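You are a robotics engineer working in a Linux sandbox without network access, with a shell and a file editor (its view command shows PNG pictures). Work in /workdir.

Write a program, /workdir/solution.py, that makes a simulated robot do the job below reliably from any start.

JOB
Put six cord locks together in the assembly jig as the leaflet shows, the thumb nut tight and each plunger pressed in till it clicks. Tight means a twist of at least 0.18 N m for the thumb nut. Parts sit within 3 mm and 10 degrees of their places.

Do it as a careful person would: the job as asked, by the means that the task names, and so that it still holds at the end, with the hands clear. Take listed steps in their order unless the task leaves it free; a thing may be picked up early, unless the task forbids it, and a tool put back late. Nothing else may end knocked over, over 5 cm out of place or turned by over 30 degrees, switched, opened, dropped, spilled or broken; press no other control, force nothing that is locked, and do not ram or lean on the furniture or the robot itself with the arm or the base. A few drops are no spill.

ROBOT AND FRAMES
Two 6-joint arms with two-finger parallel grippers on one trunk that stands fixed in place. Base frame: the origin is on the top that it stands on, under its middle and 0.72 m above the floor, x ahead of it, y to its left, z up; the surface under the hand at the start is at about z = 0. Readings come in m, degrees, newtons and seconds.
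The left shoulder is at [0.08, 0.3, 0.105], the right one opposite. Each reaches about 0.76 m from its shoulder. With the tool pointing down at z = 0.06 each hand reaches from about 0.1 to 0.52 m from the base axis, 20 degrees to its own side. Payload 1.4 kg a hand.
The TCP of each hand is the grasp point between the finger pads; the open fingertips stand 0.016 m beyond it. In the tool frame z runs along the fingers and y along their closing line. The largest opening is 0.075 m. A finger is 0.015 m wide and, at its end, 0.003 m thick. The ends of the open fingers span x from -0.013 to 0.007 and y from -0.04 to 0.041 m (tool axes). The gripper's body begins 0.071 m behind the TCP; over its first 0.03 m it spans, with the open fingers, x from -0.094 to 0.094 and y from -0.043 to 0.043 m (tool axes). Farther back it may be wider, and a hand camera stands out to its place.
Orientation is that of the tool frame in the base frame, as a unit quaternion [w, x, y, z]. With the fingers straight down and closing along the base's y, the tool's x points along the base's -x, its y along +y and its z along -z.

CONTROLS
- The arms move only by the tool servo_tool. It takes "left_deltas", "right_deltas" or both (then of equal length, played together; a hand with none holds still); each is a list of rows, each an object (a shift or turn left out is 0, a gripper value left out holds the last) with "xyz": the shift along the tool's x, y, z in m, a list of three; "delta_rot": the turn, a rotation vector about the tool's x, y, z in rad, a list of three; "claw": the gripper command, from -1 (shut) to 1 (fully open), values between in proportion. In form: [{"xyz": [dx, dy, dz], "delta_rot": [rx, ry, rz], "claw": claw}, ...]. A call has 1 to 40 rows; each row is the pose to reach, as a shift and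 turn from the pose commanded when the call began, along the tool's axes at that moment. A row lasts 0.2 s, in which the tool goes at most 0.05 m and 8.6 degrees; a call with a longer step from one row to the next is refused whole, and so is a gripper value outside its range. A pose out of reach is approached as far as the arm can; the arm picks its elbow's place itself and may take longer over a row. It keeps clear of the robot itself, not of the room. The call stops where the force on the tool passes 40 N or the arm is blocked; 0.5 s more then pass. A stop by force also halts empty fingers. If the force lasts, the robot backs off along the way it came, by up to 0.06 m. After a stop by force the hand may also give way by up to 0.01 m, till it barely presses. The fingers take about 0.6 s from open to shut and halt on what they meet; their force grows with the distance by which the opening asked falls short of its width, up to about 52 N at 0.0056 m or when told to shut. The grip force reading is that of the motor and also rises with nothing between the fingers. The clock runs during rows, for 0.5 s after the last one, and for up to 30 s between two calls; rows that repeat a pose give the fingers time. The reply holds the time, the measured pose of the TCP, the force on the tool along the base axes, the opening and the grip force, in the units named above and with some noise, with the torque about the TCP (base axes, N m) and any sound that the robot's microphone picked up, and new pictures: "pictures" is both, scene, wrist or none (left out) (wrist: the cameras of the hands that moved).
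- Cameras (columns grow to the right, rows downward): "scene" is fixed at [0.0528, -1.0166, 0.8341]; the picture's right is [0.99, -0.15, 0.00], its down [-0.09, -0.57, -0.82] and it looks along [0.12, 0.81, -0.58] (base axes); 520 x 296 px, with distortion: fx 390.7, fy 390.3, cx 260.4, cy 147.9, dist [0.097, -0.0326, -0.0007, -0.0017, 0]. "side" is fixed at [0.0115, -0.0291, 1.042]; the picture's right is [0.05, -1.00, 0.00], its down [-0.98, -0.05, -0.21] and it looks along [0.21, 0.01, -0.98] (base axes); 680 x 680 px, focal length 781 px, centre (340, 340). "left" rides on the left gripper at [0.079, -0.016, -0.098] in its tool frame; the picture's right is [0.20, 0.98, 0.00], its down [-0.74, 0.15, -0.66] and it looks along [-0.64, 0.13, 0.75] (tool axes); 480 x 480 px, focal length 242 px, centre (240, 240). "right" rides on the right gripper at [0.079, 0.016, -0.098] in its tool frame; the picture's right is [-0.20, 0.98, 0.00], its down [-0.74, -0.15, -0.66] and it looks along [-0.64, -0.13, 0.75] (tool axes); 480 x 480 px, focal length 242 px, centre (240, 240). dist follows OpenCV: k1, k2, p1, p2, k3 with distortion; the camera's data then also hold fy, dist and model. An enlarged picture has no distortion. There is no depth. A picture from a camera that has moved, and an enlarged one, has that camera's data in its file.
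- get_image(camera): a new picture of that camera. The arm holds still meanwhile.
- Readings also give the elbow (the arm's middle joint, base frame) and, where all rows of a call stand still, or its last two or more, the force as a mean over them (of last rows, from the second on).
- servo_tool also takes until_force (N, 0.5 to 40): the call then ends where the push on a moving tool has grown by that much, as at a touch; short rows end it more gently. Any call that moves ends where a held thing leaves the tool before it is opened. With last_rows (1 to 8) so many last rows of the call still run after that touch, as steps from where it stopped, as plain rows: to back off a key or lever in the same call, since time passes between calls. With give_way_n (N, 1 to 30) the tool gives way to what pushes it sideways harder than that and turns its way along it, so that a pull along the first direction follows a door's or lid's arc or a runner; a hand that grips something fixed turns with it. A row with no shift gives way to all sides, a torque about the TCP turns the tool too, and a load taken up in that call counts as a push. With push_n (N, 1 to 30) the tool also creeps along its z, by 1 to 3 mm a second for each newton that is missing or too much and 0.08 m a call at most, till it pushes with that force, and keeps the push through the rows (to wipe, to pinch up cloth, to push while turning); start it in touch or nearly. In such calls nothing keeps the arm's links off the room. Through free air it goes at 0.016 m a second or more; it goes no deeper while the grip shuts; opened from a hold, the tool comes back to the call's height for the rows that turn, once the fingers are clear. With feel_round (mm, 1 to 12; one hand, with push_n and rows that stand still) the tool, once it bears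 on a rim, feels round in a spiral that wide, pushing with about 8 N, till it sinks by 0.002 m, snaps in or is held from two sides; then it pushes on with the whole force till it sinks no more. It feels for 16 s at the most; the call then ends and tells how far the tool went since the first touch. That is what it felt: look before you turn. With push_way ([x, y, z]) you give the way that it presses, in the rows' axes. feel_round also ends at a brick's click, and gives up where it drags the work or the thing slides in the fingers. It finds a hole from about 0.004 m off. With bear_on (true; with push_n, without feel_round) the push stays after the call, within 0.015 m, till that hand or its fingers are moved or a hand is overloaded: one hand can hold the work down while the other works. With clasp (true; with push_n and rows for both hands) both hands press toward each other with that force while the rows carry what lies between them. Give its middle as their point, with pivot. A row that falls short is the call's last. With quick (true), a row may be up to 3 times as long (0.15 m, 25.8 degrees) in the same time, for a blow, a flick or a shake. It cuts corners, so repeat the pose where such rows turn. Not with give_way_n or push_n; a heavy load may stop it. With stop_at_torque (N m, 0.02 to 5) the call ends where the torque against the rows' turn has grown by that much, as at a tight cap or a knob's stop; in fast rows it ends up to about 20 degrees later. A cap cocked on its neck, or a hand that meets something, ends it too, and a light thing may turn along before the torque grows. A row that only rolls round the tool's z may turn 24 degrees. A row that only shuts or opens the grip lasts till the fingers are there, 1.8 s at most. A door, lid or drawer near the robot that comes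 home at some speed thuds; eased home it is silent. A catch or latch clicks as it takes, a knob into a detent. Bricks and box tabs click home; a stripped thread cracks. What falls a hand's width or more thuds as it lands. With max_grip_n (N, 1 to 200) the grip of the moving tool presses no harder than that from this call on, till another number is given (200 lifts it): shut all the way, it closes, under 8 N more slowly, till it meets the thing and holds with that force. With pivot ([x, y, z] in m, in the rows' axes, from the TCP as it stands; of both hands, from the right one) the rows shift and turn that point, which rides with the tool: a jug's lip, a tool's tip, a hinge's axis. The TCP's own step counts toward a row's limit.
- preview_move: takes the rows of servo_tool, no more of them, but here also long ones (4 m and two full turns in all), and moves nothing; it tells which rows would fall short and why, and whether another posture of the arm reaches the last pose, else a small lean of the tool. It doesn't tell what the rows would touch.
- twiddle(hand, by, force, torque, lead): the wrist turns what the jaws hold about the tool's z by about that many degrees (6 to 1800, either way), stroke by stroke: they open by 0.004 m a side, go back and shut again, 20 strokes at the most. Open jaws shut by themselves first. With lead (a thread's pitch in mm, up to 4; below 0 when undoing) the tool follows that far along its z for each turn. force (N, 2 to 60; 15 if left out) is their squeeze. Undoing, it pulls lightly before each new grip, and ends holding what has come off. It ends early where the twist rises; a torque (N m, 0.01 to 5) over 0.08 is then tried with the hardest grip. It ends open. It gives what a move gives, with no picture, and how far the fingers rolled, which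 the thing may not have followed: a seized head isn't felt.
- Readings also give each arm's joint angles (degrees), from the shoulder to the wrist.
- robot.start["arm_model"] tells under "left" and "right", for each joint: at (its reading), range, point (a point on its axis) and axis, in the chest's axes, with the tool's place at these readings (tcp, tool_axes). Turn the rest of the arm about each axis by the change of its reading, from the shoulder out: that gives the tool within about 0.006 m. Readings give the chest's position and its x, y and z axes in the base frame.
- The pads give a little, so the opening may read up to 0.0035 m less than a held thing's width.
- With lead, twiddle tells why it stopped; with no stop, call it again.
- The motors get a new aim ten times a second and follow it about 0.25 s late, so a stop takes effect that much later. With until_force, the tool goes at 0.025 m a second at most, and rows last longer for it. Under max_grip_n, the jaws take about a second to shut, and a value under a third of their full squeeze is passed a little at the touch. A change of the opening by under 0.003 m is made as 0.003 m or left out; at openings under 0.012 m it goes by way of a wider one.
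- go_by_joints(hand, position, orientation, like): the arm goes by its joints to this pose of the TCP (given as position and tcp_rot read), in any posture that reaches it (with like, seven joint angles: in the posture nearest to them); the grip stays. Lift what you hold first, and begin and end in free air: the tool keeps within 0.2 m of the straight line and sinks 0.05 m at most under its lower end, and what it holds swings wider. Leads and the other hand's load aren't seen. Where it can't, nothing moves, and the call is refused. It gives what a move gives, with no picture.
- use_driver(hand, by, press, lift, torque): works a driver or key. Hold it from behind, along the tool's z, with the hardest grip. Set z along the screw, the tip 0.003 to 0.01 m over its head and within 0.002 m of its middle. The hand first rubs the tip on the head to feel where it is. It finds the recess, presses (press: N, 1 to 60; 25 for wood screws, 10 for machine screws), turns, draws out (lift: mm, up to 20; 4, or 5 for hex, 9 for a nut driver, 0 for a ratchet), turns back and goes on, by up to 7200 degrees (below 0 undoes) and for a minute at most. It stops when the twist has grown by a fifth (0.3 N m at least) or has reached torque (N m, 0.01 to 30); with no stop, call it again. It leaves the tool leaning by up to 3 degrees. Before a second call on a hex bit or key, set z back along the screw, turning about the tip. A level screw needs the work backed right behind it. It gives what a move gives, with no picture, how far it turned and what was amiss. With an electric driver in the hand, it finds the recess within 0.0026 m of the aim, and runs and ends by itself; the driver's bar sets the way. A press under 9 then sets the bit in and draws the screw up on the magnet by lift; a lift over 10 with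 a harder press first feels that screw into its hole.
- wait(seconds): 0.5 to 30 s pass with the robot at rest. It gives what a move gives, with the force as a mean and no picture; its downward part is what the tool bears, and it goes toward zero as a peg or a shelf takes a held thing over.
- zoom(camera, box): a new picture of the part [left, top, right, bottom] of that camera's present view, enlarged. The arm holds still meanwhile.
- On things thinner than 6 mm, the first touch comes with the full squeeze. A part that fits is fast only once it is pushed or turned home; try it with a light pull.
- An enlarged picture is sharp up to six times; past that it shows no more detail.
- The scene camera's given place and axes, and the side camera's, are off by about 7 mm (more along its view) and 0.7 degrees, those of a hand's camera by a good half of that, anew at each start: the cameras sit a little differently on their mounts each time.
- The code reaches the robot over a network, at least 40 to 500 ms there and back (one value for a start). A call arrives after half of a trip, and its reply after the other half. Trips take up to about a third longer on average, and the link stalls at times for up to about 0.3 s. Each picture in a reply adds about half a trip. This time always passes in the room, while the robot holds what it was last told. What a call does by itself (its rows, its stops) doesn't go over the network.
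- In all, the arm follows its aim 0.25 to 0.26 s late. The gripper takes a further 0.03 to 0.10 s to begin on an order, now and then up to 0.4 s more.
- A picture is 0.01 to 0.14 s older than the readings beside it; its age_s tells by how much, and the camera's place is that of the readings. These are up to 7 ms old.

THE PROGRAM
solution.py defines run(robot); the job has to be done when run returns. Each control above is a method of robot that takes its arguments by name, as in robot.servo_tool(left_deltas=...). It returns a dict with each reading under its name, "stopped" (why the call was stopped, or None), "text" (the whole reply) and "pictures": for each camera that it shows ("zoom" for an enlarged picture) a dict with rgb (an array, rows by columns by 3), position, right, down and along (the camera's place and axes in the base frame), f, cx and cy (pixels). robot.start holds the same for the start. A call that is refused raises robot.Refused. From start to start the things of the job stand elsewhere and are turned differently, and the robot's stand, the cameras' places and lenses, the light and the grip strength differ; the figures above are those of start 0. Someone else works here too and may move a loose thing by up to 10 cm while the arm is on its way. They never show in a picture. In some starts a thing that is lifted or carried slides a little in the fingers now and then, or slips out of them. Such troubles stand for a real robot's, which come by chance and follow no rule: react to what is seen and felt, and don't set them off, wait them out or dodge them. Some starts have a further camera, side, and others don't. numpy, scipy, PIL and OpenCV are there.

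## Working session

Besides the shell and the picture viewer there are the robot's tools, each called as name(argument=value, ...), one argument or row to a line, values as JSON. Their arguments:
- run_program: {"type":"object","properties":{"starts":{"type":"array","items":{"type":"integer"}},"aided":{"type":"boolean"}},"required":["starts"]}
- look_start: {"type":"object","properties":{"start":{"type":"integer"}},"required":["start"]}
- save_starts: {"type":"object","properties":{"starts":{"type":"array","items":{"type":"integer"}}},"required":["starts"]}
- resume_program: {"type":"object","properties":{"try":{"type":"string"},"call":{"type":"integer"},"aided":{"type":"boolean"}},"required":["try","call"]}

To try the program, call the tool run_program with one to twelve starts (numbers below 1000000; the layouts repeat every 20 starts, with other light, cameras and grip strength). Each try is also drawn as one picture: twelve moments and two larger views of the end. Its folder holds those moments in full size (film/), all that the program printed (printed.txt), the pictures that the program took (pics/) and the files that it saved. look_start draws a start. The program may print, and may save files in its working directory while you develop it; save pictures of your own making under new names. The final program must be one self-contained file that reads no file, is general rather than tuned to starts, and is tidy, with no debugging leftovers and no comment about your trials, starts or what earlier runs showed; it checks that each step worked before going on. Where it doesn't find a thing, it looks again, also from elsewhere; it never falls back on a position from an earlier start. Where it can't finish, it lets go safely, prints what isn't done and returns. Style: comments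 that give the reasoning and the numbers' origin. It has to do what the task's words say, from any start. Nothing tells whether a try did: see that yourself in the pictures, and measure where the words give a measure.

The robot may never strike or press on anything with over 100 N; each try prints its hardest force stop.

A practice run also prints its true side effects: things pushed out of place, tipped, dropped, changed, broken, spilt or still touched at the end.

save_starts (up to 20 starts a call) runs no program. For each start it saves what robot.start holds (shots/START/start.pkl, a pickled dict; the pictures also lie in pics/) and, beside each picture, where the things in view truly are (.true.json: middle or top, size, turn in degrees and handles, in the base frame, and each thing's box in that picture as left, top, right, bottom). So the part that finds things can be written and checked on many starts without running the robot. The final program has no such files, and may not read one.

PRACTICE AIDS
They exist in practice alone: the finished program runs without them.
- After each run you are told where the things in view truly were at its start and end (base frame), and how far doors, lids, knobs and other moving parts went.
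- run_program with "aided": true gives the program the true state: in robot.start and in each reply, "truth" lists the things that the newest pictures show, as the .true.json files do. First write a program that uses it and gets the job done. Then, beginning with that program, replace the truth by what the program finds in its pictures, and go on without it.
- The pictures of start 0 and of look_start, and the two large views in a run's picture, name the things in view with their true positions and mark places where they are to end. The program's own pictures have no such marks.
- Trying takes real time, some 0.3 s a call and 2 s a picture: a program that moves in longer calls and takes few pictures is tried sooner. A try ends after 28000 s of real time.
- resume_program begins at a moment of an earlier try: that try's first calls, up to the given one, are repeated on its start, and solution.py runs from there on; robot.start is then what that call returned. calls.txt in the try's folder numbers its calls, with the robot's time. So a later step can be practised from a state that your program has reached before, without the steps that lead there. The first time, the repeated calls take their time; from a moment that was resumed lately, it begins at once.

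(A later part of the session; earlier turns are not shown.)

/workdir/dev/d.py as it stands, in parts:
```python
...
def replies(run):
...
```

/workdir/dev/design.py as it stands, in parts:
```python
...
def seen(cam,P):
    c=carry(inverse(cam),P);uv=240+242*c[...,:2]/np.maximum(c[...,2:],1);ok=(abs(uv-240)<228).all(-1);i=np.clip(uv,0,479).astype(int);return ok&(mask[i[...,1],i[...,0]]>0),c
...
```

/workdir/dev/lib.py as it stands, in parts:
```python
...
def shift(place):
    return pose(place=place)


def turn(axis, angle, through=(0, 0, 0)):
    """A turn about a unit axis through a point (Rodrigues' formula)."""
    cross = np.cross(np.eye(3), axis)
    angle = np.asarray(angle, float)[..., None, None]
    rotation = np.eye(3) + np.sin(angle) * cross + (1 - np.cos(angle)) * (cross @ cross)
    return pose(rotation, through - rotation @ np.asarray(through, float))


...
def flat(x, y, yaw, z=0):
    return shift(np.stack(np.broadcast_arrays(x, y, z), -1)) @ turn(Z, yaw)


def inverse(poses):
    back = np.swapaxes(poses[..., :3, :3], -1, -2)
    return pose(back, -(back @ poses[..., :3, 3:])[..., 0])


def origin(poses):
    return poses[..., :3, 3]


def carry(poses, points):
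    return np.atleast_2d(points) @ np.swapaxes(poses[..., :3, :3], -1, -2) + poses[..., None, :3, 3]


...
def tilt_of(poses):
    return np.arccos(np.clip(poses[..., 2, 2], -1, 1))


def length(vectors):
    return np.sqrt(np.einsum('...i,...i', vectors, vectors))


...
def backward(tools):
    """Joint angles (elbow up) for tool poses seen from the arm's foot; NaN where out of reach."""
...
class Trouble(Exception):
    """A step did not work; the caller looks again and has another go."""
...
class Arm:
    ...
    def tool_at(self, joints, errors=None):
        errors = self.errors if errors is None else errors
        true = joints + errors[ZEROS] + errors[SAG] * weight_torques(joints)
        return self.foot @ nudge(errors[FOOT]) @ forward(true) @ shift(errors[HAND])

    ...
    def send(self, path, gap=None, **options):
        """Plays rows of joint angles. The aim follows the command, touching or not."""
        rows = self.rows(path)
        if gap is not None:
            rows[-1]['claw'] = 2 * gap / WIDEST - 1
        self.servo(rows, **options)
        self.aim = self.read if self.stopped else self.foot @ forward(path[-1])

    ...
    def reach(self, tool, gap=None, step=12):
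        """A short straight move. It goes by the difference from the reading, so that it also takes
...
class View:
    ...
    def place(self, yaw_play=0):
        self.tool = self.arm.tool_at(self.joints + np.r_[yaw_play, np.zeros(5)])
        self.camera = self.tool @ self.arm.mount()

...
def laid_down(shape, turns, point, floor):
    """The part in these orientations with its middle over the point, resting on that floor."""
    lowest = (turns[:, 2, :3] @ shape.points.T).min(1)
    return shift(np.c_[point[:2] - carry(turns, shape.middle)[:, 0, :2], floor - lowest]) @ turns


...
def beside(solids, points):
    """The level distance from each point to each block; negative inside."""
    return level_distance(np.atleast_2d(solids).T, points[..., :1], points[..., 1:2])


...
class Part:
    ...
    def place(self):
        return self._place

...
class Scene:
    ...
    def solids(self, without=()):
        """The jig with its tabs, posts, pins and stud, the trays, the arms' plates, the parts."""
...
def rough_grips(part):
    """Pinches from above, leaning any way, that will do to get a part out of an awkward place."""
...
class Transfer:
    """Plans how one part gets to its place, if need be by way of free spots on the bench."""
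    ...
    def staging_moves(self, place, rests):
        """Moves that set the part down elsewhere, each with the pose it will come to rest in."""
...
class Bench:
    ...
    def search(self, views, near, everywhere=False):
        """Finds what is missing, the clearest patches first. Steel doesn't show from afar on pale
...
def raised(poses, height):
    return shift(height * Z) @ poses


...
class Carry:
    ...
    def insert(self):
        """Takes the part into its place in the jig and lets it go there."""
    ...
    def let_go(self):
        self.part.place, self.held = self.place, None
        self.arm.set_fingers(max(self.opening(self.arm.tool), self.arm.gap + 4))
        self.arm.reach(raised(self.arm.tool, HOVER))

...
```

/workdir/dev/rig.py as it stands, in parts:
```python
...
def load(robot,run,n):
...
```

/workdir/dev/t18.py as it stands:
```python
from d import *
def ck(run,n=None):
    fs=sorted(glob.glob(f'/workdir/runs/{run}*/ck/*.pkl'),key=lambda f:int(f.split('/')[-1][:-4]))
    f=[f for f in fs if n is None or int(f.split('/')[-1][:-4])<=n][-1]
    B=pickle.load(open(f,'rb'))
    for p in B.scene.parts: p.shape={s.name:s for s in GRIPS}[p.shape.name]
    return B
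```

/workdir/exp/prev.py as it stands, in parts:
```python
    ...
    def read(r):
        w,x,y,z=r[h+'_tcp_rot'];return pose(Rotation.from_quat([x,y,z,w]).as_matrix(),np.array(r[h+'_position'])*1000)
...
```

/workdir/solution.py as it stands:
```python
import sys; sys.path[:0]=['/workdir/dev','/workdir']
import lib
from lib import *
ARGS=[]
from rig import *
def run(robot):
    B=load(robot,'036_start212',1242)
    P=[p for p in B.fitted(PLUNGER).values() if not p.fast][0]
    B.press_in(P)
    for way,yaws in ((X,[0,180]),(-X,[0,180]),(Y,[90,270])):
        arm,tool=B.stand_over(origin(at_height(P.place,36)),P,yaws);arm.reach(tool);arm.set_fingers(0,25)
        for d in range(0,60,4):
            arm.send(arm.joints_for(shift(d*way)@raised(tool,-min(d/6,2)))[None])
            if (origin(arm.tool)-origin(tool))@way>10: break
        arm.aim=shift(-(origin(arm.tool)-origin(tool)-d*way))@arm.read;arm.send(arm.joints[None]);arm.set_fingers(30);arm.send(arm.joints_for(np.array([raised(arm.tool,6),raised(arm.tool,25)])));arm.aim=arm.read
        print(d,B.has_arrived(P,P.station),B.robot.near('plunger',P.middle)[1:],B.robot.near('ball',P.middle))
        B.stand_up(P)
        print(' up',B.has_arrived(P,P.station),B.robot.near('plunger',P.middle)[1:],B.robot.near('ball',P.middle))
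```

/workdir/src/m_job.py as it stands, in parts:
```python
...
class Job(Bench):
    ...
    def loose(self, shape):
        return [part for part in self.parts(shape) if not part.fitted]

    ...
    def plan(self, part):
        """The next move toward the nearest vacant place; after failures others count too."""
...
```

```bash
cd /workdir && cat > dev/st.py <<'EOF'
import glob,re,sys,collections
S=collections.defaultdict(list);D=collections.defaultdict(collections.Counter)
for f in sorted(glob.glob(f'/workdir/runs/{sys.argv[1]}*/log.txt')):
    cur=None;seen=set()
    for l in open(f):
        t=l.split()
        if len(t)<2: continue
        if t[1]=='move': cur=[t[2],'True' in l,0,f[23:29].split('/')[0]+':'+t[0]];S[t[2]].append(cur)
        elif t[1]=='at' and t[0] not in seen: cur[2]+=1;seen.add(t[0])
        elif t[1]=='down': cur.append('d')
for k,v in S.items():
    print(k,'attempts',sorted(collections.Counter(c[2] for c in v if c[2]).items()),'stagings',sum(not c[1] and 'd' in c for c in v),[c[3] for c in v if c[2]>2])
EOF
python3 dev/st.py '03[456]'; grep -h " feel " runs/03[456]*/log.txt | cut -c1-6,70-300; for a in "035_start206 845 868" "035_start211 1000 1023" "036_start213 1195 1212" "036_start214 945 962"; do echo $a; W=100 ./lg $a "line\|track" | tail -12; done
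```

```text
ball attempts [(1, 105), (2, 2), (6, 1)] stagings 7 ['216:271']
keeper attempts [(1, 17), (2, 1)] stagings 0 []
thumb attempts [(1, 25)] stagings 2 []
spring attempts [(1, 106), (2, 1)] stagings 9 []
plunger attempts [(1, 93), (2, 5), (3, 2)] stagings 180 ['208:1160', '212:1188']
035_start206 845 868
868 inspect [196. 250. 0.] 0.00 ('plunger', ([199.84, 251.6 , 5.83]), (79.0), np.float64(0.63))
868 TROUBLE the left arm was held up
868 move plunger [199.84 251.6 5.83] 36.49 left False [-0. 0.98 0.19]
035_start211 1000 1023
1008 lag [-0.28 1.19 -5.79]
1009 lag [0.7 3.52 -12.78]
1010 lag [-0.4 0.8 3.57]
1013 inspect [214.19 138.65 5.94] 0.00 ('plunger', ([212.22, 140.05, 6.05]), (84.0), np.float64(0.79
1013 TROUBLE something is in the way of the right hand
1013 move plunger [212.22 140.05 6.05] 48.59 right False [-0.99 -0. 0.1 ]
1017 lag [0.07 -0.35 -0.56]
1019 lag [0.85 0.37 -7.71]
1020 lag [0.8 -0.1 0.87]
1023 inspect [214.95 138.98 5.86] 0.00 ('plunger', ([212.23, 139.92, 6.05]), (84.0), np.float64(0.78
1023 TROUBLE something is in the way of the right hand
1023 move plunger [486.4 -60.13 6.05] 28.57 right False [-0.99 -0. 0.1 ]
036_start213 1195 1212
1195 hold 11.20 0.71 [-2.66 1.12 -1.99] [-0.75 0.66 -4.54]
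1197 lag [-0.22 -1.01 -2.74]
1199 lag [-0.1 -4.44 -7.68]
1201 lag [1.55 -2.04 -1.54]
1205 lag [0.63 0.76 1.15]
1207 lag [0.15 0.53 3.7 ]
1210 inspect [497.36 28.22 8.07] 0.00 ('plunger', ([510.5 , 29.17, 5.83]), (79.0), np.float64(0.72))
1210 TROUBLE something is in the way of the right hand
1210 move plunger [510.5 29.17 5.83] 29.03 right False [0. 0.98 0.19]
036_start214 945 962
946 hold 11.30 0.59 [-2.09 -0.73 -1.56] [0.44 3.64 2.49]
948 lag [0.31 2.79 -3.41]
950 lag [1.22 6.2 -8.65]
952 lag [0.2 2.02 -1.67]
956 lag [1.54 -0.4 0.21]
958 lag [1.57 0.09 2.24]
962 inspect [205.85 -142.82 10.12] 0.00 ('plunger', ([203.29, -145.46, 6.05]), (84.0), np.float64(0.
962 TROUBLE something is in the way of the left hand
962 move plunger [203.29 -145.46 6.05] 30.85 left False [-0.99 0. 0.1 ]
```

```bash
cd /workdir/dev && cat > t31.py <<'EOF'
from t18 import *
B=ck('036_start216');p=B.loose(SPRING)[0];J=B.scene.jig
print(carry(inverse(J),p.middle))
def tryit(p):
    goals=[(J@flat(0,PLACES[p.shape][0],yaw*DEG,z),c) for yaw in RELEASES[p.shape][0] for z,c in RELEASES[p.shape][1]]
    t=time.time()
    try:
        m=Transfer(B.scene,B.arms,p,goals,B.luck).plan();T=p.place@m.grip
        return '%.1f %s w%d last %d tilt %.0f %.1fs'%(m.cost,m.arm.hand,m.width,m.last,180-tilt_of(T)/DEG,time.time()-t)
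    except Trouble as e: return 'NONE'
p.failures=0
if __name__=='__main__':
  for xyz in ((13,-149,10),(12,-147,10),(10,-144,10),(16,-147,5),(16,-144,5),(20,-144,5),(30,-100,5),(32,-100,5),(35,-100,5)):
    p.place=J@shift(xyz);print(xyz,tryit(p))
  for xyz,yaw in (((30,-100,3.5),0),((31.5,-100,3.5),90),((22,-100,19.5),0),((10,-90,33.5),0)):
    p.place=J@shift(xyz)@turn(Z,yaw*DEG)@turn(X,90*DEG);print('lying',xyz,yaw,tryit(p))
  p.shape=PLUNGER
  for x,yaw in ((33,0),(37,90),(37,270),(37,45),(40,0),(42,90)):
    p.place=J@laid_down(PLUNGER,(turn(Z,yaw*DEG)@turn(X,79*DEG))[None],np.array([x,-90,0]),0)[0];print('plunger',x,yaw,tryit(p))
EOF
python3 t31.py; sed -n 40,55p ../src/c_*.py
```

```text
[[  15.5  -145.61    5.  ]]
(13, -149, 10) 15.2 right w7 last 1 tilt 12 1.0s
(12, -147, 10) 20.2 right w7 last 1 tilt 18 1.4s
(10, -144, 10) 35.0 right w9 last 0 tilt 19 2.2s
(16, -147, 5) 32.6 right w7 last 1 tilt 6 3.3s
(16, -144, 5) NONE
(20, -144, 5) NONE
(30, -100, 5) 20.3 right w7 last 1 tilt 0 1.5s
(32, -100, 5) 17.2 right w7 last 1 tilt 0 1.5s
(35, -100, 5) 11.3 right w7 last 1 tilt 6 1.0s
lying (30, -100, 3.5) 0 28.6 right w10 last 0 tilt 15 1.1s
lying (31.5, -100, 3.5) 90 21.7 right w7 last 0 tilt 15 1.1s
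lying (22, -100, 19.5) 0 27.7 right w10 last 0 tilt 15 1.9s
lying (10, -90, 33.5) 0 12.1 right w7 last 0 tilt 0 1.6s
plunger 33 0 23.7 right w22 last 0 tilt 15 0.6s
plunger 37 90 24.1 right w13 last 0 tilt 19 0.2s
plunger 37 270 35.7 right w13 last 0 tilt 2 0.9s
plunger 37 45 24.6 right w13 last 0 tilt 25 0.2s
plunger 40 0 19.8 right w22 last 0 tilt 0 0.6s
plunger 42 90 26.0 right w13 last 0 tilt 19 0.2s
FOREARM = beads([45, 0, 415], [265, 0, 429], 40)
WRIST = beads([265, 0, 355], [312, 0, 355], 40)


def fingers(gap):
    one = FINGER + [0, gap / 2, 0, 0]
    return np.vstack([one, one * [1, -1, 1, 1]])


def palm():
    slides = [beads([x, -32, -70], [x, 32, -70], 21) for x in (-80, -56, -32, -8)]
    return np.vstack(slides + [beads([-44, 0, -105], [-44, 0, -166], 35)])


def camera_stalk(side):
    return np.vstack([beads([-10, 0, -115], [70, -15 * side, -112], 9), [88, -17 * side, -108, 21]])
```

```bash
cd /workdir/dev && cat t22.py
```

```text
from t18 import *
import re
for run in sorted(glob.glob('/workdir/runs/033*')):
    name=run.split('/')[-1];L=open(run+'/log.txt').read().split('\n');R=replies(name);B=ck(name)
    for i,l in enumerate(L):
        w=l.split()
        if len(w)>2 and w[1]=='move' and w[2]=='plunger' and 'False' in l:
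            j=next((k for k in range(i+1,len(L)) if ' inspect ' in L[k] or ' move ' in L[k]),None)
            holds=[x for x in L[i:j] if ' hold ' in x]
            if len(holds)<2: continue
            n=int(holds[-1].split()[0]);arm=B.arms['right' in l]
            v,_,T=pickle.load(open(run+'/v/%04d_hold.pkl'%n,'rb'));held=inverse(v.tool)@T
            m=next(k for k in range(n+1,n+8) if 'max_grip_n' in R[k]['call'])
            tool=arm.tool_at(backward(inverse(arm.foot)@read(R[m-1],arm.hand)));P=tool@held
            print(name[-3:],n,arm.hand[0],'pitch %.0f side %.0f lean %.1f low %.1f head %.1f'%(np.arcsin(tool[2,0])/DEG,np.arcsin(tool[2,1])/DEG,tilt_of(P)/DEG,carry(P,PLUNGER.points)[:,2].min(),headroom(tool[None])[0]),'held',carry(held,16.7*Z)[0].round(1),'F',R[m-1][arm.hand+'_contact_force'][2],[x for x in L[i:j] if x.startswith('%d lag'%(m-1))][0].split('lag')[1],re.search(r'\]\), (.*)',L[j])[1][:22].replace('np.float64',''))
```

```bash
cd /workdir/dev && cat > t22.py <<'EOF'
from t18 import *
import re,sys,collections
A=[]
for run in sorted(glob.glob(f'/workdir/runs/{sys.argv[1]}*')):
    name=run.split('/')[-1];L=open(run+'/log.txt').read().split('\n');R=replies(name);B=ck(name)
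    for i,l in enumerate(L):
        w=l.split()
        if len(w)>2 and w[1]=='move' and w[2]=='plunger' and 'False' in l:
            j=next((k for k in range(i+1,len(L)) if ' inspect ' in L[k] or ' move ' in L[k]),None)
            holds=[x for x in L[i:j] if ' hold ' in x]
            if not holds or j is None: continue
            n=int(holds[-1].split()[0]);arm=B.arms['right' in l]
            v,_,T=pickle.load(open(run+'/v/%04d_hold.pkl'%n,'rb'));held=inverse(v.tool)@T
            m=next(k for k in range(n+1,n+30) if 'max_grip_n' in R[k]['call'])
            way='in the way' in L[j+1]
            tool=v.tool if way else arm.tool_at(backward(inverse(arm.foot)@read(R[m-1],arm.hand)));P=tool@held
            res=re.search(r'float64\((\d+)',L[j]);res=int(res[1]) if res else -1
            before=abs(float(l.split()[-1].strip(']') or l.split()[-2]))
            A.append((name[-3:],n,np.arcsin(tool[2,0])/DEG,tilt_of(P)/DEG,carry(P,PLUNGER.points)[:,2].min(),float(holds[-1].split()[3]),'way' if way else 'up' if res==0 else 'lost' if res<0 else 'down',before>.15,carry(held,HEAD*Z)[0].round(1)))
print('lying by plan',sum(a[3]>45 for a in A))
for sign in (1,-1):
  for flat_ in (True,False):
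    for lo,hi in ((0,5),(5,10),(10,45)):
        S=[a for a in A if a[2]*sign>0 and lo<=a[3]<hi and a[7]==flat_]
        if S: print('pitch %.0f flat %d lean %d-%d'%(np.mean([a[2] for a in S]),flat_,lo,hi),dict(collections.Counter(a[6] for a in S)))
for a in A:
    if a[6]!='up' and (a[3]<45 or a[6]!='down'): print('%s %d p%.0f lean %.0f low %.1f sh %.2f %s %d'%a[:8],a[8])
EOF
python3 t22.py '03[56]'
```

```text
lying by plan 48
pitch 35 flat 1 lean 0-5 {'up': 3, 'way': 2}
pitch 33 flat 1 lean 5-10 {'up': 1}
pitch 36 flat 0 lean 0-5 {'up': 7, 'way': 1}
pitch 34 flat 0 lean 5-10 {'up': 8, 'down': 2, 'way': 1}
pitch 37 flat 0 lean 10-45 {'up': 2, 'way': 1, 'lost': 1}
pitch -44 flat 1 lean 0-5 {'up': 1}
pitch -49 flat 1 lean 5-10 {'up': 1}
pitch -49 flat 1 lean 10-45 {'down': 1, 'up': 1}
pitch -46 flat 0 lean 0-5 {'up': 10}
pitch -46 flat 0 lean 5-10 {'up': 19}
pitch -49 flat 0 lean 10-45 {'up': 18, 'down': 2}
208 972 p-43 lean 15 low 0.5 sh 0.79 down 0 [ 0.8 -0.  11.6]
208 1324 p17 lean 5 low 2.5 sh 0.65 down 0 [ 4.4  0.1 12.7]
212 1087 p-42 lean 15 low 0.7 sh 0.87 down 0 [ 1.2  0.3 12.3]
213 922 p34 lean 10 low 1.7 sh 0.61 down 0 [ 2.1  0.1 13. ]
213 1195 p37 lean 5 low 23.0 sh 0.71 way 0 [ 2.3  0.6 11.1]
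213 1231 p37 lean 4 low 23.0 sh 0.63 way 1 [ 2.6  0.3 10.4]
213 1261 p33 lean 4 low 24.3 sh 0.67 way 1 [-0.1  0.5 12.5]
214 946 p37 lean 3 low 22.0 sh 0.59 way 0 [ 1.  -0.5 10.4]
214 979 p37 lean 16 low 21.4 sh 0.49 way 0 [ 1.6 -0.3 11.1]
214 1199 p-47 lean 15 low -0.1 sh 0.78 down 1 [ 0.1  0.4 12.4]
219 843 p39 lean 11 low -0.2 sh 0.97 lost 0 [ 3.2  0.3 13.4]
```

```bash
cd /workdir && W=110 ./lg 035_start206 790 868 "line\|track" | tail -14; grep -n -i "stopped\|out of reach\|left the\|leaves\|thud" runs/03[456]*/replies.txt | sed 's/|| clock.*chest axes[^|]*//;s/runs.0.._start//;s/.replies.txt:[0-9]*//;s/{.xyz.*})//' | cut -c1-210 | head -30
```

```text
805 press 7 [-0.07 0.44 2.67] [0.9, -0.3, 12.0] False
806 press 9 [-0.13 0.24 3.68] [1.0, -1.3, 12.6] True
807 lag [-0.84 -0.88 -0.24]
810 head 22.00 0.76
810 move plunger [165.83 154.51 6.05] 30.30 left False [-0.99 0. 0.1 ]
816 lag [1.38 0.86 0.59]
819 lag [-0.02 -0.13 -1.19]
821 lag [0.17 0.15 -1.87]
822 down [-0.17 0.01 0.57]
825 lag [1.1 0.21 1.02]
831 lag [0.21 0.46 2. ]
868 inspect [196. 250. 0.] 0.00 ('plunger', ([199.84, 251.6 , 5.83]), (79.0), np.float64(0.63))
868 TROUBLE the left arm was held up
868 move plunger [199.84 251.6 5.83] 36.49 left False [-0. 0.98 0.19]
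201:437 servo_tool {'right_deltas': (15, , 'stop_at_torque': 0.1} | stopped in row 8 (right hand): the torque grew by the amount asked; the commanded pose is now the measured one
201:470 servo_tool {'right_deltas': (15, , 'stop_at_torque': 0.1} | stopped in row 6 (right hand): the torque grew by the amount asked; the commanded pose is now the measured one
202:396 servo_tool {'left_deltas': (16, , 'stop_at_torque': 0.1} | stopped in row 13 (left hand): the torque grew by the amount asked; the commanded pose is now the measured one
204:591 servo_tool {'left_deltas': (16, , 'stop_at_torque': 0.1} | stopped in row 14 (left hand): the torque grew by the amount asked; the commanded pose is now the measured one
205:550 servo_tool {'left_deltas': (16, , 'stop_at_torque': 0.1} | stopped in row 13 (left hand): the torque grew by the amount asked; the commanded pose is now the measured one
206:447 servo_tool {'left_deltas': (16, , 'stop_at_torque': 0.1} | stopped in row 3 (left hand): the torque grew by the amount asked; the commanded pose is now the measured one
206:828 servo_tool {'left_deltas': (18, } | heard: thud | stopped in row 7 (left hand): the held thing left the tool; the commanded pose is now the measured one
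207:450 servo_tool {'left_deltas': (16, , 'stop_at_torque': 0.1} | stopped in row 13 (left hand): the torque grew by the amount asked; the commanded pose is now the measured one
207:465 servo_tool {'left_deltas': (1, {'claw': -0.040000000000000036}), 'max_grip_n': 200} 
208:599 servo_tool {'left_deltas': (16, , 'stop_at_torque': 0.1} | stopped in row 13 (left hand): the torque grew by the amount asked; the commanded pose is now the measured one
209:453 servo_tool {'left_deltas': (16, , 'stop_at_torque': 0.1} | stopped in row 12 (left hand): the torque grew by the amount asked; the commanded pose is now the measured one
210:414 servo_tool {'left_deltas': (16, , 'stop_at_torque': 0.1} | stopped in row 3 (left hand): the torque grew by the amount asked; the commanded pose is now the measured one
211:500 servo_tool {'right_deltas': (15, , 'stop_at_torque': 0.1} | stopped in row 10 (right hand): the torque grew by the amount asked; the commanded pose is now the measured one
212:440 servo_tool {'right_deltas': (16, , 'stop_at_torque': 0.1} | stopped in row 13 (right hand): the torque grew by the amount asked; the commanded pose is now the measured one
212:1255 servo_tool {'right_deltas': (1, } | heard: snap | stops so far: 1, the hardest at 41 N | stopped in row 1 (right hand): the force on the tool passed its limit at 41 N (the readings are from after the s
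213:525 servo_tool {'right_deltas': (16, , 'stop_at_torque': 0.1} | stopped in row 11 (right hand): the torque grew by the amount asked; the commanded pose is now the measured one
213:901 servo_tool {'right_deltas': (3, } 
214:477 servo_tool {'right_deltas': (16, , 'stop_at_torque': 0.1} | stopped in row 13 (right hand): the torque grew by the amount asked; the commanded pose is now the measured one
215:475 servo_tool {'right_deltas': (16, , 'stop_at_torque': 0.1} | stopped in row 12 (right hand): the torque grew by the amount asked; the commanded pose is now the measured one
216:531 servo_tool {'right_deltas': (16, , 'stop_at_torque': 0.1} | stopped in row 13 (right hand): the torque grew by the amount asked; the commanded pose is now the measured one
216:657 servo_tool {'right_deltas': (2, } | stopped in row 2 (right hand): the held thing left the tool; the commanded pose is now the measured one
217:493 servo_tool {'right_deltas': (16, , 'stop_at_torque': 0.1} | stopped in row 13 (right hand): the torque grew by the amount asked; the commanded pose is now the measured one
218:552 servo_tool {'right_deltas': (15, , 'stop_at_torque': 0.1} | stopped in row 12 (right hand): the torque grew by the amount asked; the commanded pose is now the measured one
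219:461 servo_tool {'right_deltas': (16, , 'stop_at_torque': 0.1} | stopped in row 12 (right hand): the torque grew by the amount asked; the commanded pose is now the measured one
```

```bash
cd /workdir && grep -h "^465 " runs/035_start207/replies.txt | grep -o -i ".\{60\}\(out of reach\|thud\|stopped\).\{0,80\}"; grep -h "^901 " runs/036_start213/replies.txt | grep -o -i ".\{60\}\(out of reach\|thud\|stopped\).\{0,80\}"; for a in "036_start215 868 887" "036_start219 1003 1024" "036_start213 893 904" "035_start211 612 650" "035_start206 635 646" "035_start208 715 728"; do echo $a; W=90 ./lg $a "line\|lag" | tail -14; done
```

```text
4, 83.7] | left_elbow: [0.1379, 0.2191, 0.3521] | left hand out of reach, approached as far as the arm can: row 1 (row 1: the arm can't take that pose f
 -7.0] | right_elbow: [-0.0141, -0.391, 0.331] | right hand out of reach, approached as far as the arm can: row 1 (row 1: the arm would meet the robot's
036_start215 868 887
872 track 0.85 0.54 [1.29 0.22 0.09]
874 track 0.84 0.54 [-0.39 0.06 -0.01]
874 down [0.36 0.77 1.14]
879 hold 12.10 0.72 [-1.16 0.09 -1.37] [-2.95 20.4 -6.78]
887 inspect [229.42 -144.92 10.85] 0.00 ('plunger', ([228.33, -151.76, 6.05]), (84.0), np.
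887 TROUBLE the right arm can't get there
887 move plunger [228.33 -151.76 6.05] 40.54 left False [-0.99 0. 0.1 ]
036_start219 1003 1024
1007 hold 11.90 1.00 [0.66 2.67 0.09] [0.01 3.16 -0.79]
1013 inspect [159.51 60.72 10.54] 0.00 ('plunger', ([163.87, 61.79, 10.6 ]), (0.0), np.flo
1013 move plunger [163.87 61.79 10.6 ] 3.50 right True [0. 0. 1.]
1019 track 0.78 0.88 [-2.88 0.53 0.19]
1024 inspect [161. 62.31 10.79] 0.00 ('plunger', ([161.98, 61.78, 10.6 ]), (0.0), np.float
1024 TROUBLE the right arm can't get there
1024 move plunger [161.98 61.78 10.6 ] 4.03 right True [-0. -0. 1.]
036_start213 893 904
896 track 0.77 0.95 [-1.52 0.81 -0.02]
898 track 0.77 0.95 [-0.43 0.45 0.05]
900 track 0.77 0.92 [1.26 -0.45 0.07]
904 inspect [199.05 -81.59 6.15] 0.00 ('plunger', ([197.94, -81.2 , 6.05]), (84.0), np.flo
904 TROUBLE something is in the way of the right hand
904 move plunger [197.94 -81.2 6.05] 31.10 right False [-0.99 0. 0.1 ]
035_start211 612 650
624 TROUBLE the fingers don't have the spring
624 move spring [470.56 1.6 5. ] 8.47 right True [0. 0. 1.]
627 track 0.84 0.70 [1.5 1.22 -0.01]
629 track 0.86 0.70 [0.05 -0.46 -0.02]
631 track 0.86 0.70 [0.21 0.24 0. ]
634 track 0.88 0.70 [0.04 -0.42 -0.02]
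634 down [-0.07 0.47 0.57]
639 inspect [473.48 2.22 7.69] 0.00 ('spring', ([477.15, 11.02, 3.5 ]), (89.0), 0.7)
639 TROUBLE the fingers don't have the spring
639 move spring [479.87 130.76 5. ] 5.94 left True [0. 0. 1.]
644 track 0.93 0.70 [-0.17 -2.54 0.17]
646 track 0.91 0.70 [0.41 0.22 -0.02]
649 track 0.93 0.70 [0.58 0.83 -0.08]
649 down [-0.05 -0.72 0.28]
035_start206 635 646
645 inspect [495. -97. 0.] 0.00 ('spring', ([495.35, -96.35, 5. ]), (0.0), 0.7)
645 TROUBLE the spring isn't where it was
645 move spring [495.35 -96.35 5. ] 15.73 right False [0. 0. 1.]
035_start208 715 728
727 inspect [134. -10. 0.] 0.00 ('spring', ([134.19, -9.03, 5. ]), (0.0), 0.7)
727 TROUBLE the spring isn't where it was
727 move spring [134.19 -9.03 5. ] 5.70 right True [0. 0. 1.]
```

```bash
cd /workdir && python3 - <<'EOF'
import sys;sys.path.insert(0,'dev');from ed import sub,cut
sub('i_','''        """The height of what a loose part would rest on there."""''','''        """The height of what a loose part would rest on there. None fits within 2 mm of a wall."""''')
sub('i_',"top = solids[beside(solids, point) < 0, 6]","top = solids[beside(solids, point) < 2, 6]")
sub('j_','''            moves = [move for move, _ in self.staging_moves(self.part.place, self.grips.rests)] or moves
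        if not moves:
''','''            moves = self.rough_moves() or moves
        if not moves:
''')
sub('j_','''            self.grips = rough_grips(self.part)
''','')
sub('j_','''    def lies_free(self):''','''    def rough_moves(self):
        """If nothing else helps, the soft wrist lets the fingers brush past what is beside the part."""
        self.grips = rough_grips(self.part)
        for _ in range(4):
            if moves := [move for move, _ in self.staging_moves(self.part.place, self.grips.rests)]:
                return moves
            self.solids[:, 3:6] = np.maximum(self.solids[:, 3:6] - .8, 0)
        return []

    def lies_free(self):''')
sub('l_','''        self.arm.reach(raised(tool, 3), step=8)
        self.arm.reach(tool, step=2)
        self.let_go()
''','''        with suppress(Trouble):
            for height in (6, 3, 1.5, 0):
                self.arm.reach(raised(tool, height), step=8)
                if self.arm.lag[2] < -2.5:      # it has touched down early
                    self.arm.ease()
                    break
        self.let_go()
''')
sub('d_','''    def close_in(self''','''    def ease(self):
        """Stops pressing."""
        self.aim, self.lag = shift(self.lag) @ self.read, np.zeros(3)
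        self.send(self.joints[None])

    def close_in(self''')
sub('d_','''            if self.stopped or length(origin(self.aim) - origin(self.read)) > 12:
''','''            if 'left the tool' in self.reply['text']:
                raise Trouble(f'a part has slipped out of the {self.hand} hand')
            if self.stopped or length(origin(self.aim) - origin(self.read)) > 12:
''')
EOF
python3 - <<'EOF'
import glob,re,numpy as np
A=[]
for f in sorted(glob.glob('/workdir/runs/03[456]*/log.txt')):
    L=open(f).read().split('\n');st=False
    for i,l in enumerate(L):
        if ' move ' in l: st='False' in l
        if st and ' hold ' in l and ' lag ' in L[i+1] and ' lag ' in L[i+2]: A.append([float(x.strip(' ]').split()[-1]) for x in L[i+1:i+3]])
print(np.percentile(A,[2,5,10,25,50,75,95],axis=0).T)
EOF
grep -h "^63[4-6] " runs/035_start211/replies.txt | grep -o "right_\(finger_gap\|contact_force\|position\)[^|]*" | tr '\n' ' '
```

```text
[[-2.7508 -1.601  -1.246  -0.84   -0.39   -0.035   0.728 ]
 [-7.5128 -3.161  -2.074  -1.27   -0.66   -0.185   0.494 ]]
right_position: [0.4857, 0.0155, 0.0376]  right_contact_force: [3.1, 3.3, 3.8]  right_finger_gap: 0.0  right_position: [0.4857, 0.0153, 0.0351]  right_contact_force: [2.4, 2.0, 0.5]  right_finger_gap: 0.019  
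```

```bash
cd /workdir && ls src && wc -l src/* && cat build.py && cat exp/full.py && python3 build.py exp/full.py && python3 -c "import solution; print('ok')"
```

```text
a_head.py
b_geometry.py
c_body.py
d_arm.py
e_view.py
f_calib.py
g_shapes.py
h_parts.py
i_scene.py
j_plan.py
k_bench.py
l_hands.py
m_job.py
    19 src/a_head.py
   125 src/b_geometry.py
    55 src/c_body.py
   210 src/d_arm.py
   103 src/e_view.py
   237 src/f_calib.py
   116 src/g_shapes.py
   246 src/h_parts.py
   218 src/i_scene.py
   273 src/j_plan.py
   181 src/k_bench.py
   220 src/l_hands.py
   331 src/m_job.py
  2334 total
"""build.py [experiment.py]: src/*.py -> dev/lib.py and solution.py; '-' builds the lib only. note(...) lines are dev only."""
import glob,sys,re
text='\n\n'.join(open(f).read().rstrip('\n')+'\n' for f in sorted(glob.glob('/workdir/src/*.py')))
open('/workdir/dev/lib.py','w').write(text+'\nfrom rig import note\n')
if sys.argv[1:]==[]: open('/workdir/solution.py','w').write(re.sub(r'(?m)^ *note\(.*\n','',text))
elif sys.argv[1]!='-':
    open('/workdir/solution.py','w').write("import sys; sys.path[:0]=['/workdir/dev','/workdir']\nimport lib\nfrom lib import *\nARGS=%r\n"%sys.argv[2:]+open(sys.argv[1]).read())
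from rig import *
import resource,traceback
def run(robot):
    t0=time.time();lib.print=lambda s:None if s.startswith('Having') else print(s[:300])
    if ARGS:
        B=load(robot,ARGS[0],int(ARGS[1]));lib.Job,J=(lambda r:B),lib.Job;do=B.do
        def do2(): lib.Job=J;del B.do;do()
        B.do=do2
    try: lib.run(B.robot if ARGS else Spy(robot))
    except Exception as e: print('ABORT',repr(e));open('log.txt','a').write(traceback.format_exc())
    print('troubles %d real %.0f cpu %.0f'%(len(NT),time.time()-t0,time.process_time()))
ok
```

```bash
cd /workdir && cat src/m_job.py
```

```text
# ---------------------------------------------------------------------------------------------
# The job
# ---------------------------------------------------------------------------------------------

MOUTH = SEAT + COLLAR       # the height of a seated ball's socket
KNURL = 38                  # fingertips at this height hold the nut all its way down the stud
# Where each kind of part is let go over its place: the yaws that fit, and heights with their costs.
RELEASES = {BALL: ((90, 270), ((SEAT + .5, 0), (SEAT + 3, 2))),
            BAR: ((0, 180), ((BAR_TOP, 0),)),
            NUT: (range(0, 360, 15), ((STUD_TIP - 7, 0),)),
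            SPRING: (range(90, 450, 15), ((MOUTH + .5, 0), (MOUTH + 2.5, 2))),
            PLUNGER: ((90, 270), ((MOUTH - 6, 0),))}
RESTS = {BALL: SEAT, BAR: BAR_TOP, NUT: STUD_TIP - 7, SPRING: SEAT - 3, PLUNGER: MOUTH - 6}
PATIENCE = 16       # so many things may go wrong before the next part is done


class Job(Bench):
    def __init__(self, robot):
        super().__init__(robot)
        self.luck = np.random.default_rng(0)
        self.checks = {BALL: self.ball_sits, BAR: self.bar_sits, NUT: self.nut_sits,
                       SPRING: self.spring_sits, PLUNGER: self.plunger_sits}
        self.fasteners = {NUT: self.screw_down, PLUNGER: self.press_in}

    def do(self):
        patience, fewest = 3, np.inf
        while left := len(self.left_to_do()):
            if self.scene and left < fewest:
                patience, fewest = PATIENCE, left
            try:
                self.step()
                note('CHECKPOINT', self)
            except Trouble as trouble:
                note('TROUBLE', trouble)
                patience -= trouble.gravity
                if patience <= 0:
                    raise
                print(f'Having another go: {trouble}.')

    def step(self):
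        """Works on the first thing in the leaflet that isn't done."""
        if not self.scene:
            self.get_bearings()
            return
        verb, shape, station = self.left_to_do()[0]
        if verb == 'fasten':
            self.fasten(self.fitted(shape)[station])
        elif shape is not BAR or all(map(self.still_sits, self.fitted(BALL).values())):
            self.bring(shape)

    # -- the books --

    def parts(self, shape):
        return [part for part in self.scene.parts if part.shape is shape] if self.scene else []

    def loose(self, shape):
        return [part for part in self.parts(shape) if not part.fitted]

    def fitted(self, shape):
        return {part.station: part for part in self.parts(shape) if part.fitted}

    def vacant(self, shape):
        return [station for station in PLACES[shape] if station not in self.fitted(shape)]

    def left_to_do(self):
        return ([('fasten', shape, station) for shape in self.fasteners
                 for station, part in self.fitted(shape).items() if not part.fast]
                + [('fit', shape, station) for shape in PLACES for station in self.vacant(shape)])

    def seat(self, shape, station):
        return self.scene.jig @ flat(0, station, RELEASES[shape][0][0] * DEG, RESTS[shape])

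    def has_arrived(self, part, station):
        """Whatever went before, only a look decides whether a part is in its place."""
        with suppress(Trouble):
            if self.checks[part.shape](self.seat(part.shape, station), part):
                part.place, part.station = self.seat(part.shape, station), station
                return True
        return False

    def still_sits(self, part):
        with suppress(Trouble):
            if self.has_arrived(part, part.station) or part.shape is PLUNGER and self.stand_up(part):
                return True
        part.station = None
        self.find_again(part)
        raise Trouble(f'a {part.shape.name} has left its place')

    # -- getting parts to the jig --

    def next_part(self, shape):
        if not self.loose(shape):
            self.comb()
        if not self.loose(shape):
            raise Trouble(f'no {shape.name} is to be found', PATIENCE / 2)
        return min(self.loose(shape), key=lambda part: 1000 * (part.failures // 2)
                   + min(length(part.middle - origin(arm.tool)) for arm in self.arms))

    def plan(self, part):
        """The next move toward the nearest vacant place; after failures others count too."""
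        jig, (yaws, heights) = self.scene.jig, RELEASES[part.shape]
        strays = [other.middle for other in self.scene.parts if not other.fitted and other is not part]
        places = sorted(self.vacant(part.shape), key=lambda y: length(carry(jig, y * Y)[0] - part.middle)
                        + 1000 * any(length((carry(jig, y * Y)[0] - stray)[:2]) < 18 for stray in strays))
        goals = [(jig @ flat(0, y, yaw * DEG, z), cost)
                 for y in places[:1 + int(part.failures)] for yaw in yaws for z, cost in heights]
        for _ in range(8):
            move = Transfer(self.scene, self.arms, part, goals, self.luck).plan()
            note('move', part.shape.name, part.middle, move.cost, move.arm.hand, move.last, part.place[2, :3])
            self.make_way_for(move.arm)
            ends = move.arm.joints_for(np.array([part.place, move.release]) @ move.grip)
            if all(map(move.arm.allows_posture, ends)):
                return move
        raise Trouble(f"the robot's body is in the way of the {part.shape.name}")

    def bring(self, shape):
        """Makes one move with one part, and finds out where that has left it."""
        part, hand = self.next_part(shape), None
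        try:
            hand = Carry(self, part, self.plan(part))
            hand.pick()
            if hand.move.last:
                hand.insert()
            else:
                hand.set_down()
        except Trouble:
            part.failures += 1
            if hand:
                with suppress(Trouble):
                    hand.give_up()
                self.account_for(hand)
            else:
                self.find_again(part)
            raise
        part.failures += 1 if hand.move.last else .25
        self.account_for(hand)
        if not part.fitted and (hand.move.last or part.failures > 4):
            raise Trouble(f"the {shape.name} hasn't stayed as it was put")

    def account_for(self, hand):
        part = hand.part
        station = round((inverse(self.scene.jig) @ hand.move.release)[1, 3])
        if hand.move.last and hand.picked_at is not None and self.has_arrived(part, station):
            part.fast = part.shape is PLUNGER and hand.arm.heard_click
            return
        self.find_again(part)
        # A spring that slipped may have dropped into any socket.
        if part.shape is SPRING and SPRING in self.missing():
            if any(self.has_arrived(part, station) for station in self.vacant(SPRING)):
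                self.scene.parts.append(part)

    # -- checking that a part sits in its place --

    def stand_over(self, point, part, yaws=range(0, 360, 30)):
        """Brings a hand upright over a point of the jig, best with its camera looking along it.
        Returns the arm and the pose in which its fingertips would be at the point."""
        yaws, choices = np.array(yaws) * DEG, []
        tools = flat(*point[:2], yaw_of(self.scene.jig) + yaws, point[2] + TIP) @ TOOL_DOWN
        for arm in self.arms:
            costs = (hand_cost(self.scene, self.scene.solids([part]), arm, tools, 0 * yaws)
                     + 6 * abs(np.cos(yaws)) + abs(arm.joints_for(tools) - arm.joints).max(1))
            choices += [(cost, arm, tool) for cost, tool in zip(costs, tools) if np.isfinite(cost)]
        for _, arm, tool in sorted(choices, key=lambda choice: choice[0])[:4]:
            with suppress(Trouble):
                self.travel(arm, arm.joints_for(raised(tool, 14)), 36)
                return arm, tool
        raise Trouble(f'no hand gets over the {part.shape.name}')

    def jig_view(self, arm, point):
        """A close-up of a point on the jig, set right by the jig's rims."""
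        correction = self.calibration.locate(arm.view())
        view = arm.close_up(point, 42)
        view.camera = correction @ view.camera
        return view

    def measure(self, arm, shape, place, reach):
        """How far a part in the jig is from a pose (a vector; infinite if it isn't seen), and how far
        turned. The jig holds it sideways, so what the picture leaves open is put down to its height."""
        view = self.jig_view(arm, carry(place, shape.middle)[0])
        found = match(view, shape, [place], reach, .3)[0][1]
        share, found = refine(view, shape, found, [10, 10, 20] if shape is BALL else [.01] * 3, .3)
        note('measure', share, origin(found) - origin(place), rotation_vector(found @ inverse(place)) / DEG, view=(view, shape, found))
        return (np.where(share > .4, origin(found) - origin(place), np.inf),
                length(rotation_vector(found @ inverse(place))))

    def ball_sits(self, seat, ball):
        def looks_right(arm):
            off, turned = self.measure(arm, BALL, seat, 5)
            return length(off) < 2.5 and turned < 8 * DEG

        return (looks_right(self.stand_over(origin(seat) + COLLAR * Z, ball)[0])
                or any(looks_right(self.face(origin(seat), unit(Z + way * seat[:3, 1]))) for way in (.6, -.6)))

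    def bar_sits(self, seat, bar):
        view = self.stand_over(origin(seat) + 16 * Z, bar)[0].view()
        self.calibration.locate(view)
        share, found = refine(view, BAR, seat, [2, 2, 2], 1)
        note('bar', share, carry(found - seat, np.outer(PINS, Y)).ravel(), view=(view, BAR, found))
        return share > .4 and length(carry(found - seat, np.outer(PINS, Y))).max() < 3

    def nut_sits(self, seat, nut):
        """On the stud at any height, from just started to tight."""
        arm, _ = self.stand_over(origin(seat) + 16 * Z, nut)
        off, _ = self.measure(arm, NUT, raised(seat, -3), 7)
        return length(off[:2]) < 2 and abs(off[2]) < 6

    def spring_sits(self, seat, _):
        for side in (Z, unit(Z + .2 * seat[:3, 0]), unit(Z - .2 * seat[:3, 0])):
            mouth = origin(at_height(seat, MOUTH))
            view = self.jig_view(self.face(mouth, side), mouth)
            note('socket', coil_contrast(view, at_height(seat, SEAT)), view=(view, BALL, at_height(seat, SEAT)))
            if coil_contrast(view, at_height(seat, SEAT)) > .15:
                return True
        return False

    def plunger_sits(self, seat, plunger):
        top = origin(seat) + PLUNGER_LENGTH * Z
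        view = self.jig_view(self.stand_over(top, plunger)[0], top - 5 * Z)
        height, contrast = head_height(view, seat)
        note('head', height, contrast, view=(view, PLUNGER, at_height(seat, height)))
        return contrast > .3 and 19 < height < MOUTH - 2.5

    # -- fastening --

    def fasten(self, part):
        try:
            self.fasteners[part.shape](part)
        finally:
            self.still_sits(part)

    def stroke(self, arm, nut):
        """Postures round the stud, clockwise from above, as far as the wrist and the room allow."""
        joints = arm.joints_for(self.scene.jig @ flat(0, 0, np.arange(0, 360, 7.5) * DEG, KNURL + TIP) @ TOOL_DOWN)
        joints = joints[np.argsort(-joints[:, 5])]
        room = arm_room(self.scene, self.scene.solids([nut]), arm, joints, 36)
        blocked = (joint_room(joints) < 5 * DEG) | (room < 12)
        return max(np.split(joints, np.flatnonzero(blocked)), key=len)[1:]

    def screw_down(self, nut):
        """Runs the nut down with a light grip, which slips once it seats, and then tightens it."""
        arm = max(self.arms, key=lambda arm: len(self.stroke(arm, nut)) - length(origin(arm.tool) - nut.middle) / 50)
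        stroke = self.stroke(arm, nut)

        def grip_anew(squeeze):
            arm.set_fingers(36)
            arm.follow(stroke[abs(stroke[:, 5] - arm.joints[5]).argmin()::-1])
            arm.settle(arm.tool_at(stroke[0]), .8)
            arm.set_fingers(0, squeeze)
            if not 22 < arm.gap < 28:
                raise Trouble("the thumb nut isn't on its stud")

        def runs_freely():
            grip_anew(14)
            for piece in np.array_split(stroke[1:], 2):
                arm.send(piece, stop_at_torque=.1)
                note('stroke', arm.twist, arm.gap, arm.stopped)
                if arm.stopped or arm.twist > .16:
                    return False
            return True

        def tightens():
            """The reading holds up to 0.12 N m of the joint's friction, so 0.38 leaves a margin over 0.18."""
            grip_anew(45)
            twists = []
            for joints in np.linspace(stroke[0], stroke[8], 25)[1:]:
                arm.send(joints[None])
                twists.append(arm.twist)
                note('tight', arm.joints[5] / DEG, twists[-1])
                if sum(twists[-2:]) / 2 > .38:
                    return True
            return False

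        self.travel(arm, arm.joints_for(raised(arm.tool_at(stroke[0]), HOVER)), 36, without=[nut])
        arm.reach(arm.tool_at(stroke[0]))
        try:
            if not any(not runs_freely() and tightens() for _ in range(16)):
                raise Trouble("the thumb nut doesn't get tight")
        finally:
            arm.set_fingers(36)
            arm.reach(raised(arm.tool, HOVER))
        nut.place = at_height(nut.place, BAR_TOP)
        if self.measure(arm, NUT, nut.place, 5)[0][2] > 3:
            raise Trouble("the thumb nut isn't down on the bar")
        nut.fast = True

    def press_in(self, plunger):
        """Presses on a plunger with the shut fingertips, a little harder each time, till it clicks.
        It lets off if the plunger leans away, before its ball can roll over."""
        arm, tool = self.stand_over(origin(plunger.place) + PLUNGER_LENGTH * Z, plunger)
        arm.set_fingers(0, 20)
        tool = inverse(self.calibration.locate(arm.view())) @ tool
        arm.settle(raised(tool, 5), 1)
        arm.heard_click, aim = False, raised(tool, -3)
        for force in range(0, 37, 3):
            joints = arm.joints_for(aim)
            arm.send((joints - force * give_under_push(joints))[None])
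            drift = carry(arm.tool - tool, TIP * Z)[0] * [1, 1, 0]
            note('press', force, carry(arm.tool - tool, TIP * Z)[0], arm.force, arm.heard_click)
            if arm.heard_click or arm.stopped or length(drift) > 3.5:
                break
            aim = shift(-drift) @ aim
        arm.send(arm.joints_for(np.array([tool, raised(tool, 14)])))
        plunger.fast = arm.heard_click
        if not plunger.fast:
            raise Trouble("the plunger hasn't clicked", 2)

    def stand_up(self, plunger):
        """A ball that has rolled in its pocket comes upright when its plunger is pinched both ways.
        Tells whether the fingers felt the plunger's head."""
        for yaws in ([90, 270], [0, 180]):
            arm, tool = self.stand_over(origin(at_height(plunger.place, PIN_TIP)), plunger, yaws)
            arm.reach(tool)
            arm.set_fingers(0, 45)
            note('pinch', arm.gap, origin(arm.tool) - origin(tool))
            felt = 10 < arm.gap < 13
            arm.set_fingers(36)
            arm.reach(raised(tool, HOVER))
        return felt


def run(robot):
    job = Job(robot)
    try:
        job.do()
        print('All six cord locks are put together.')
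    except Trouble as trouble:
        left = [f'{verb} the {shape.name} {station} mm along the jig' for verb, shape, station in job.left_to_do()]
        print(f"Stopped: {trouble}. Still to do: {', '.join(left)}.")
    for arm in job.arms:
        with suppress(Trouble):
            job.park(arm)
```

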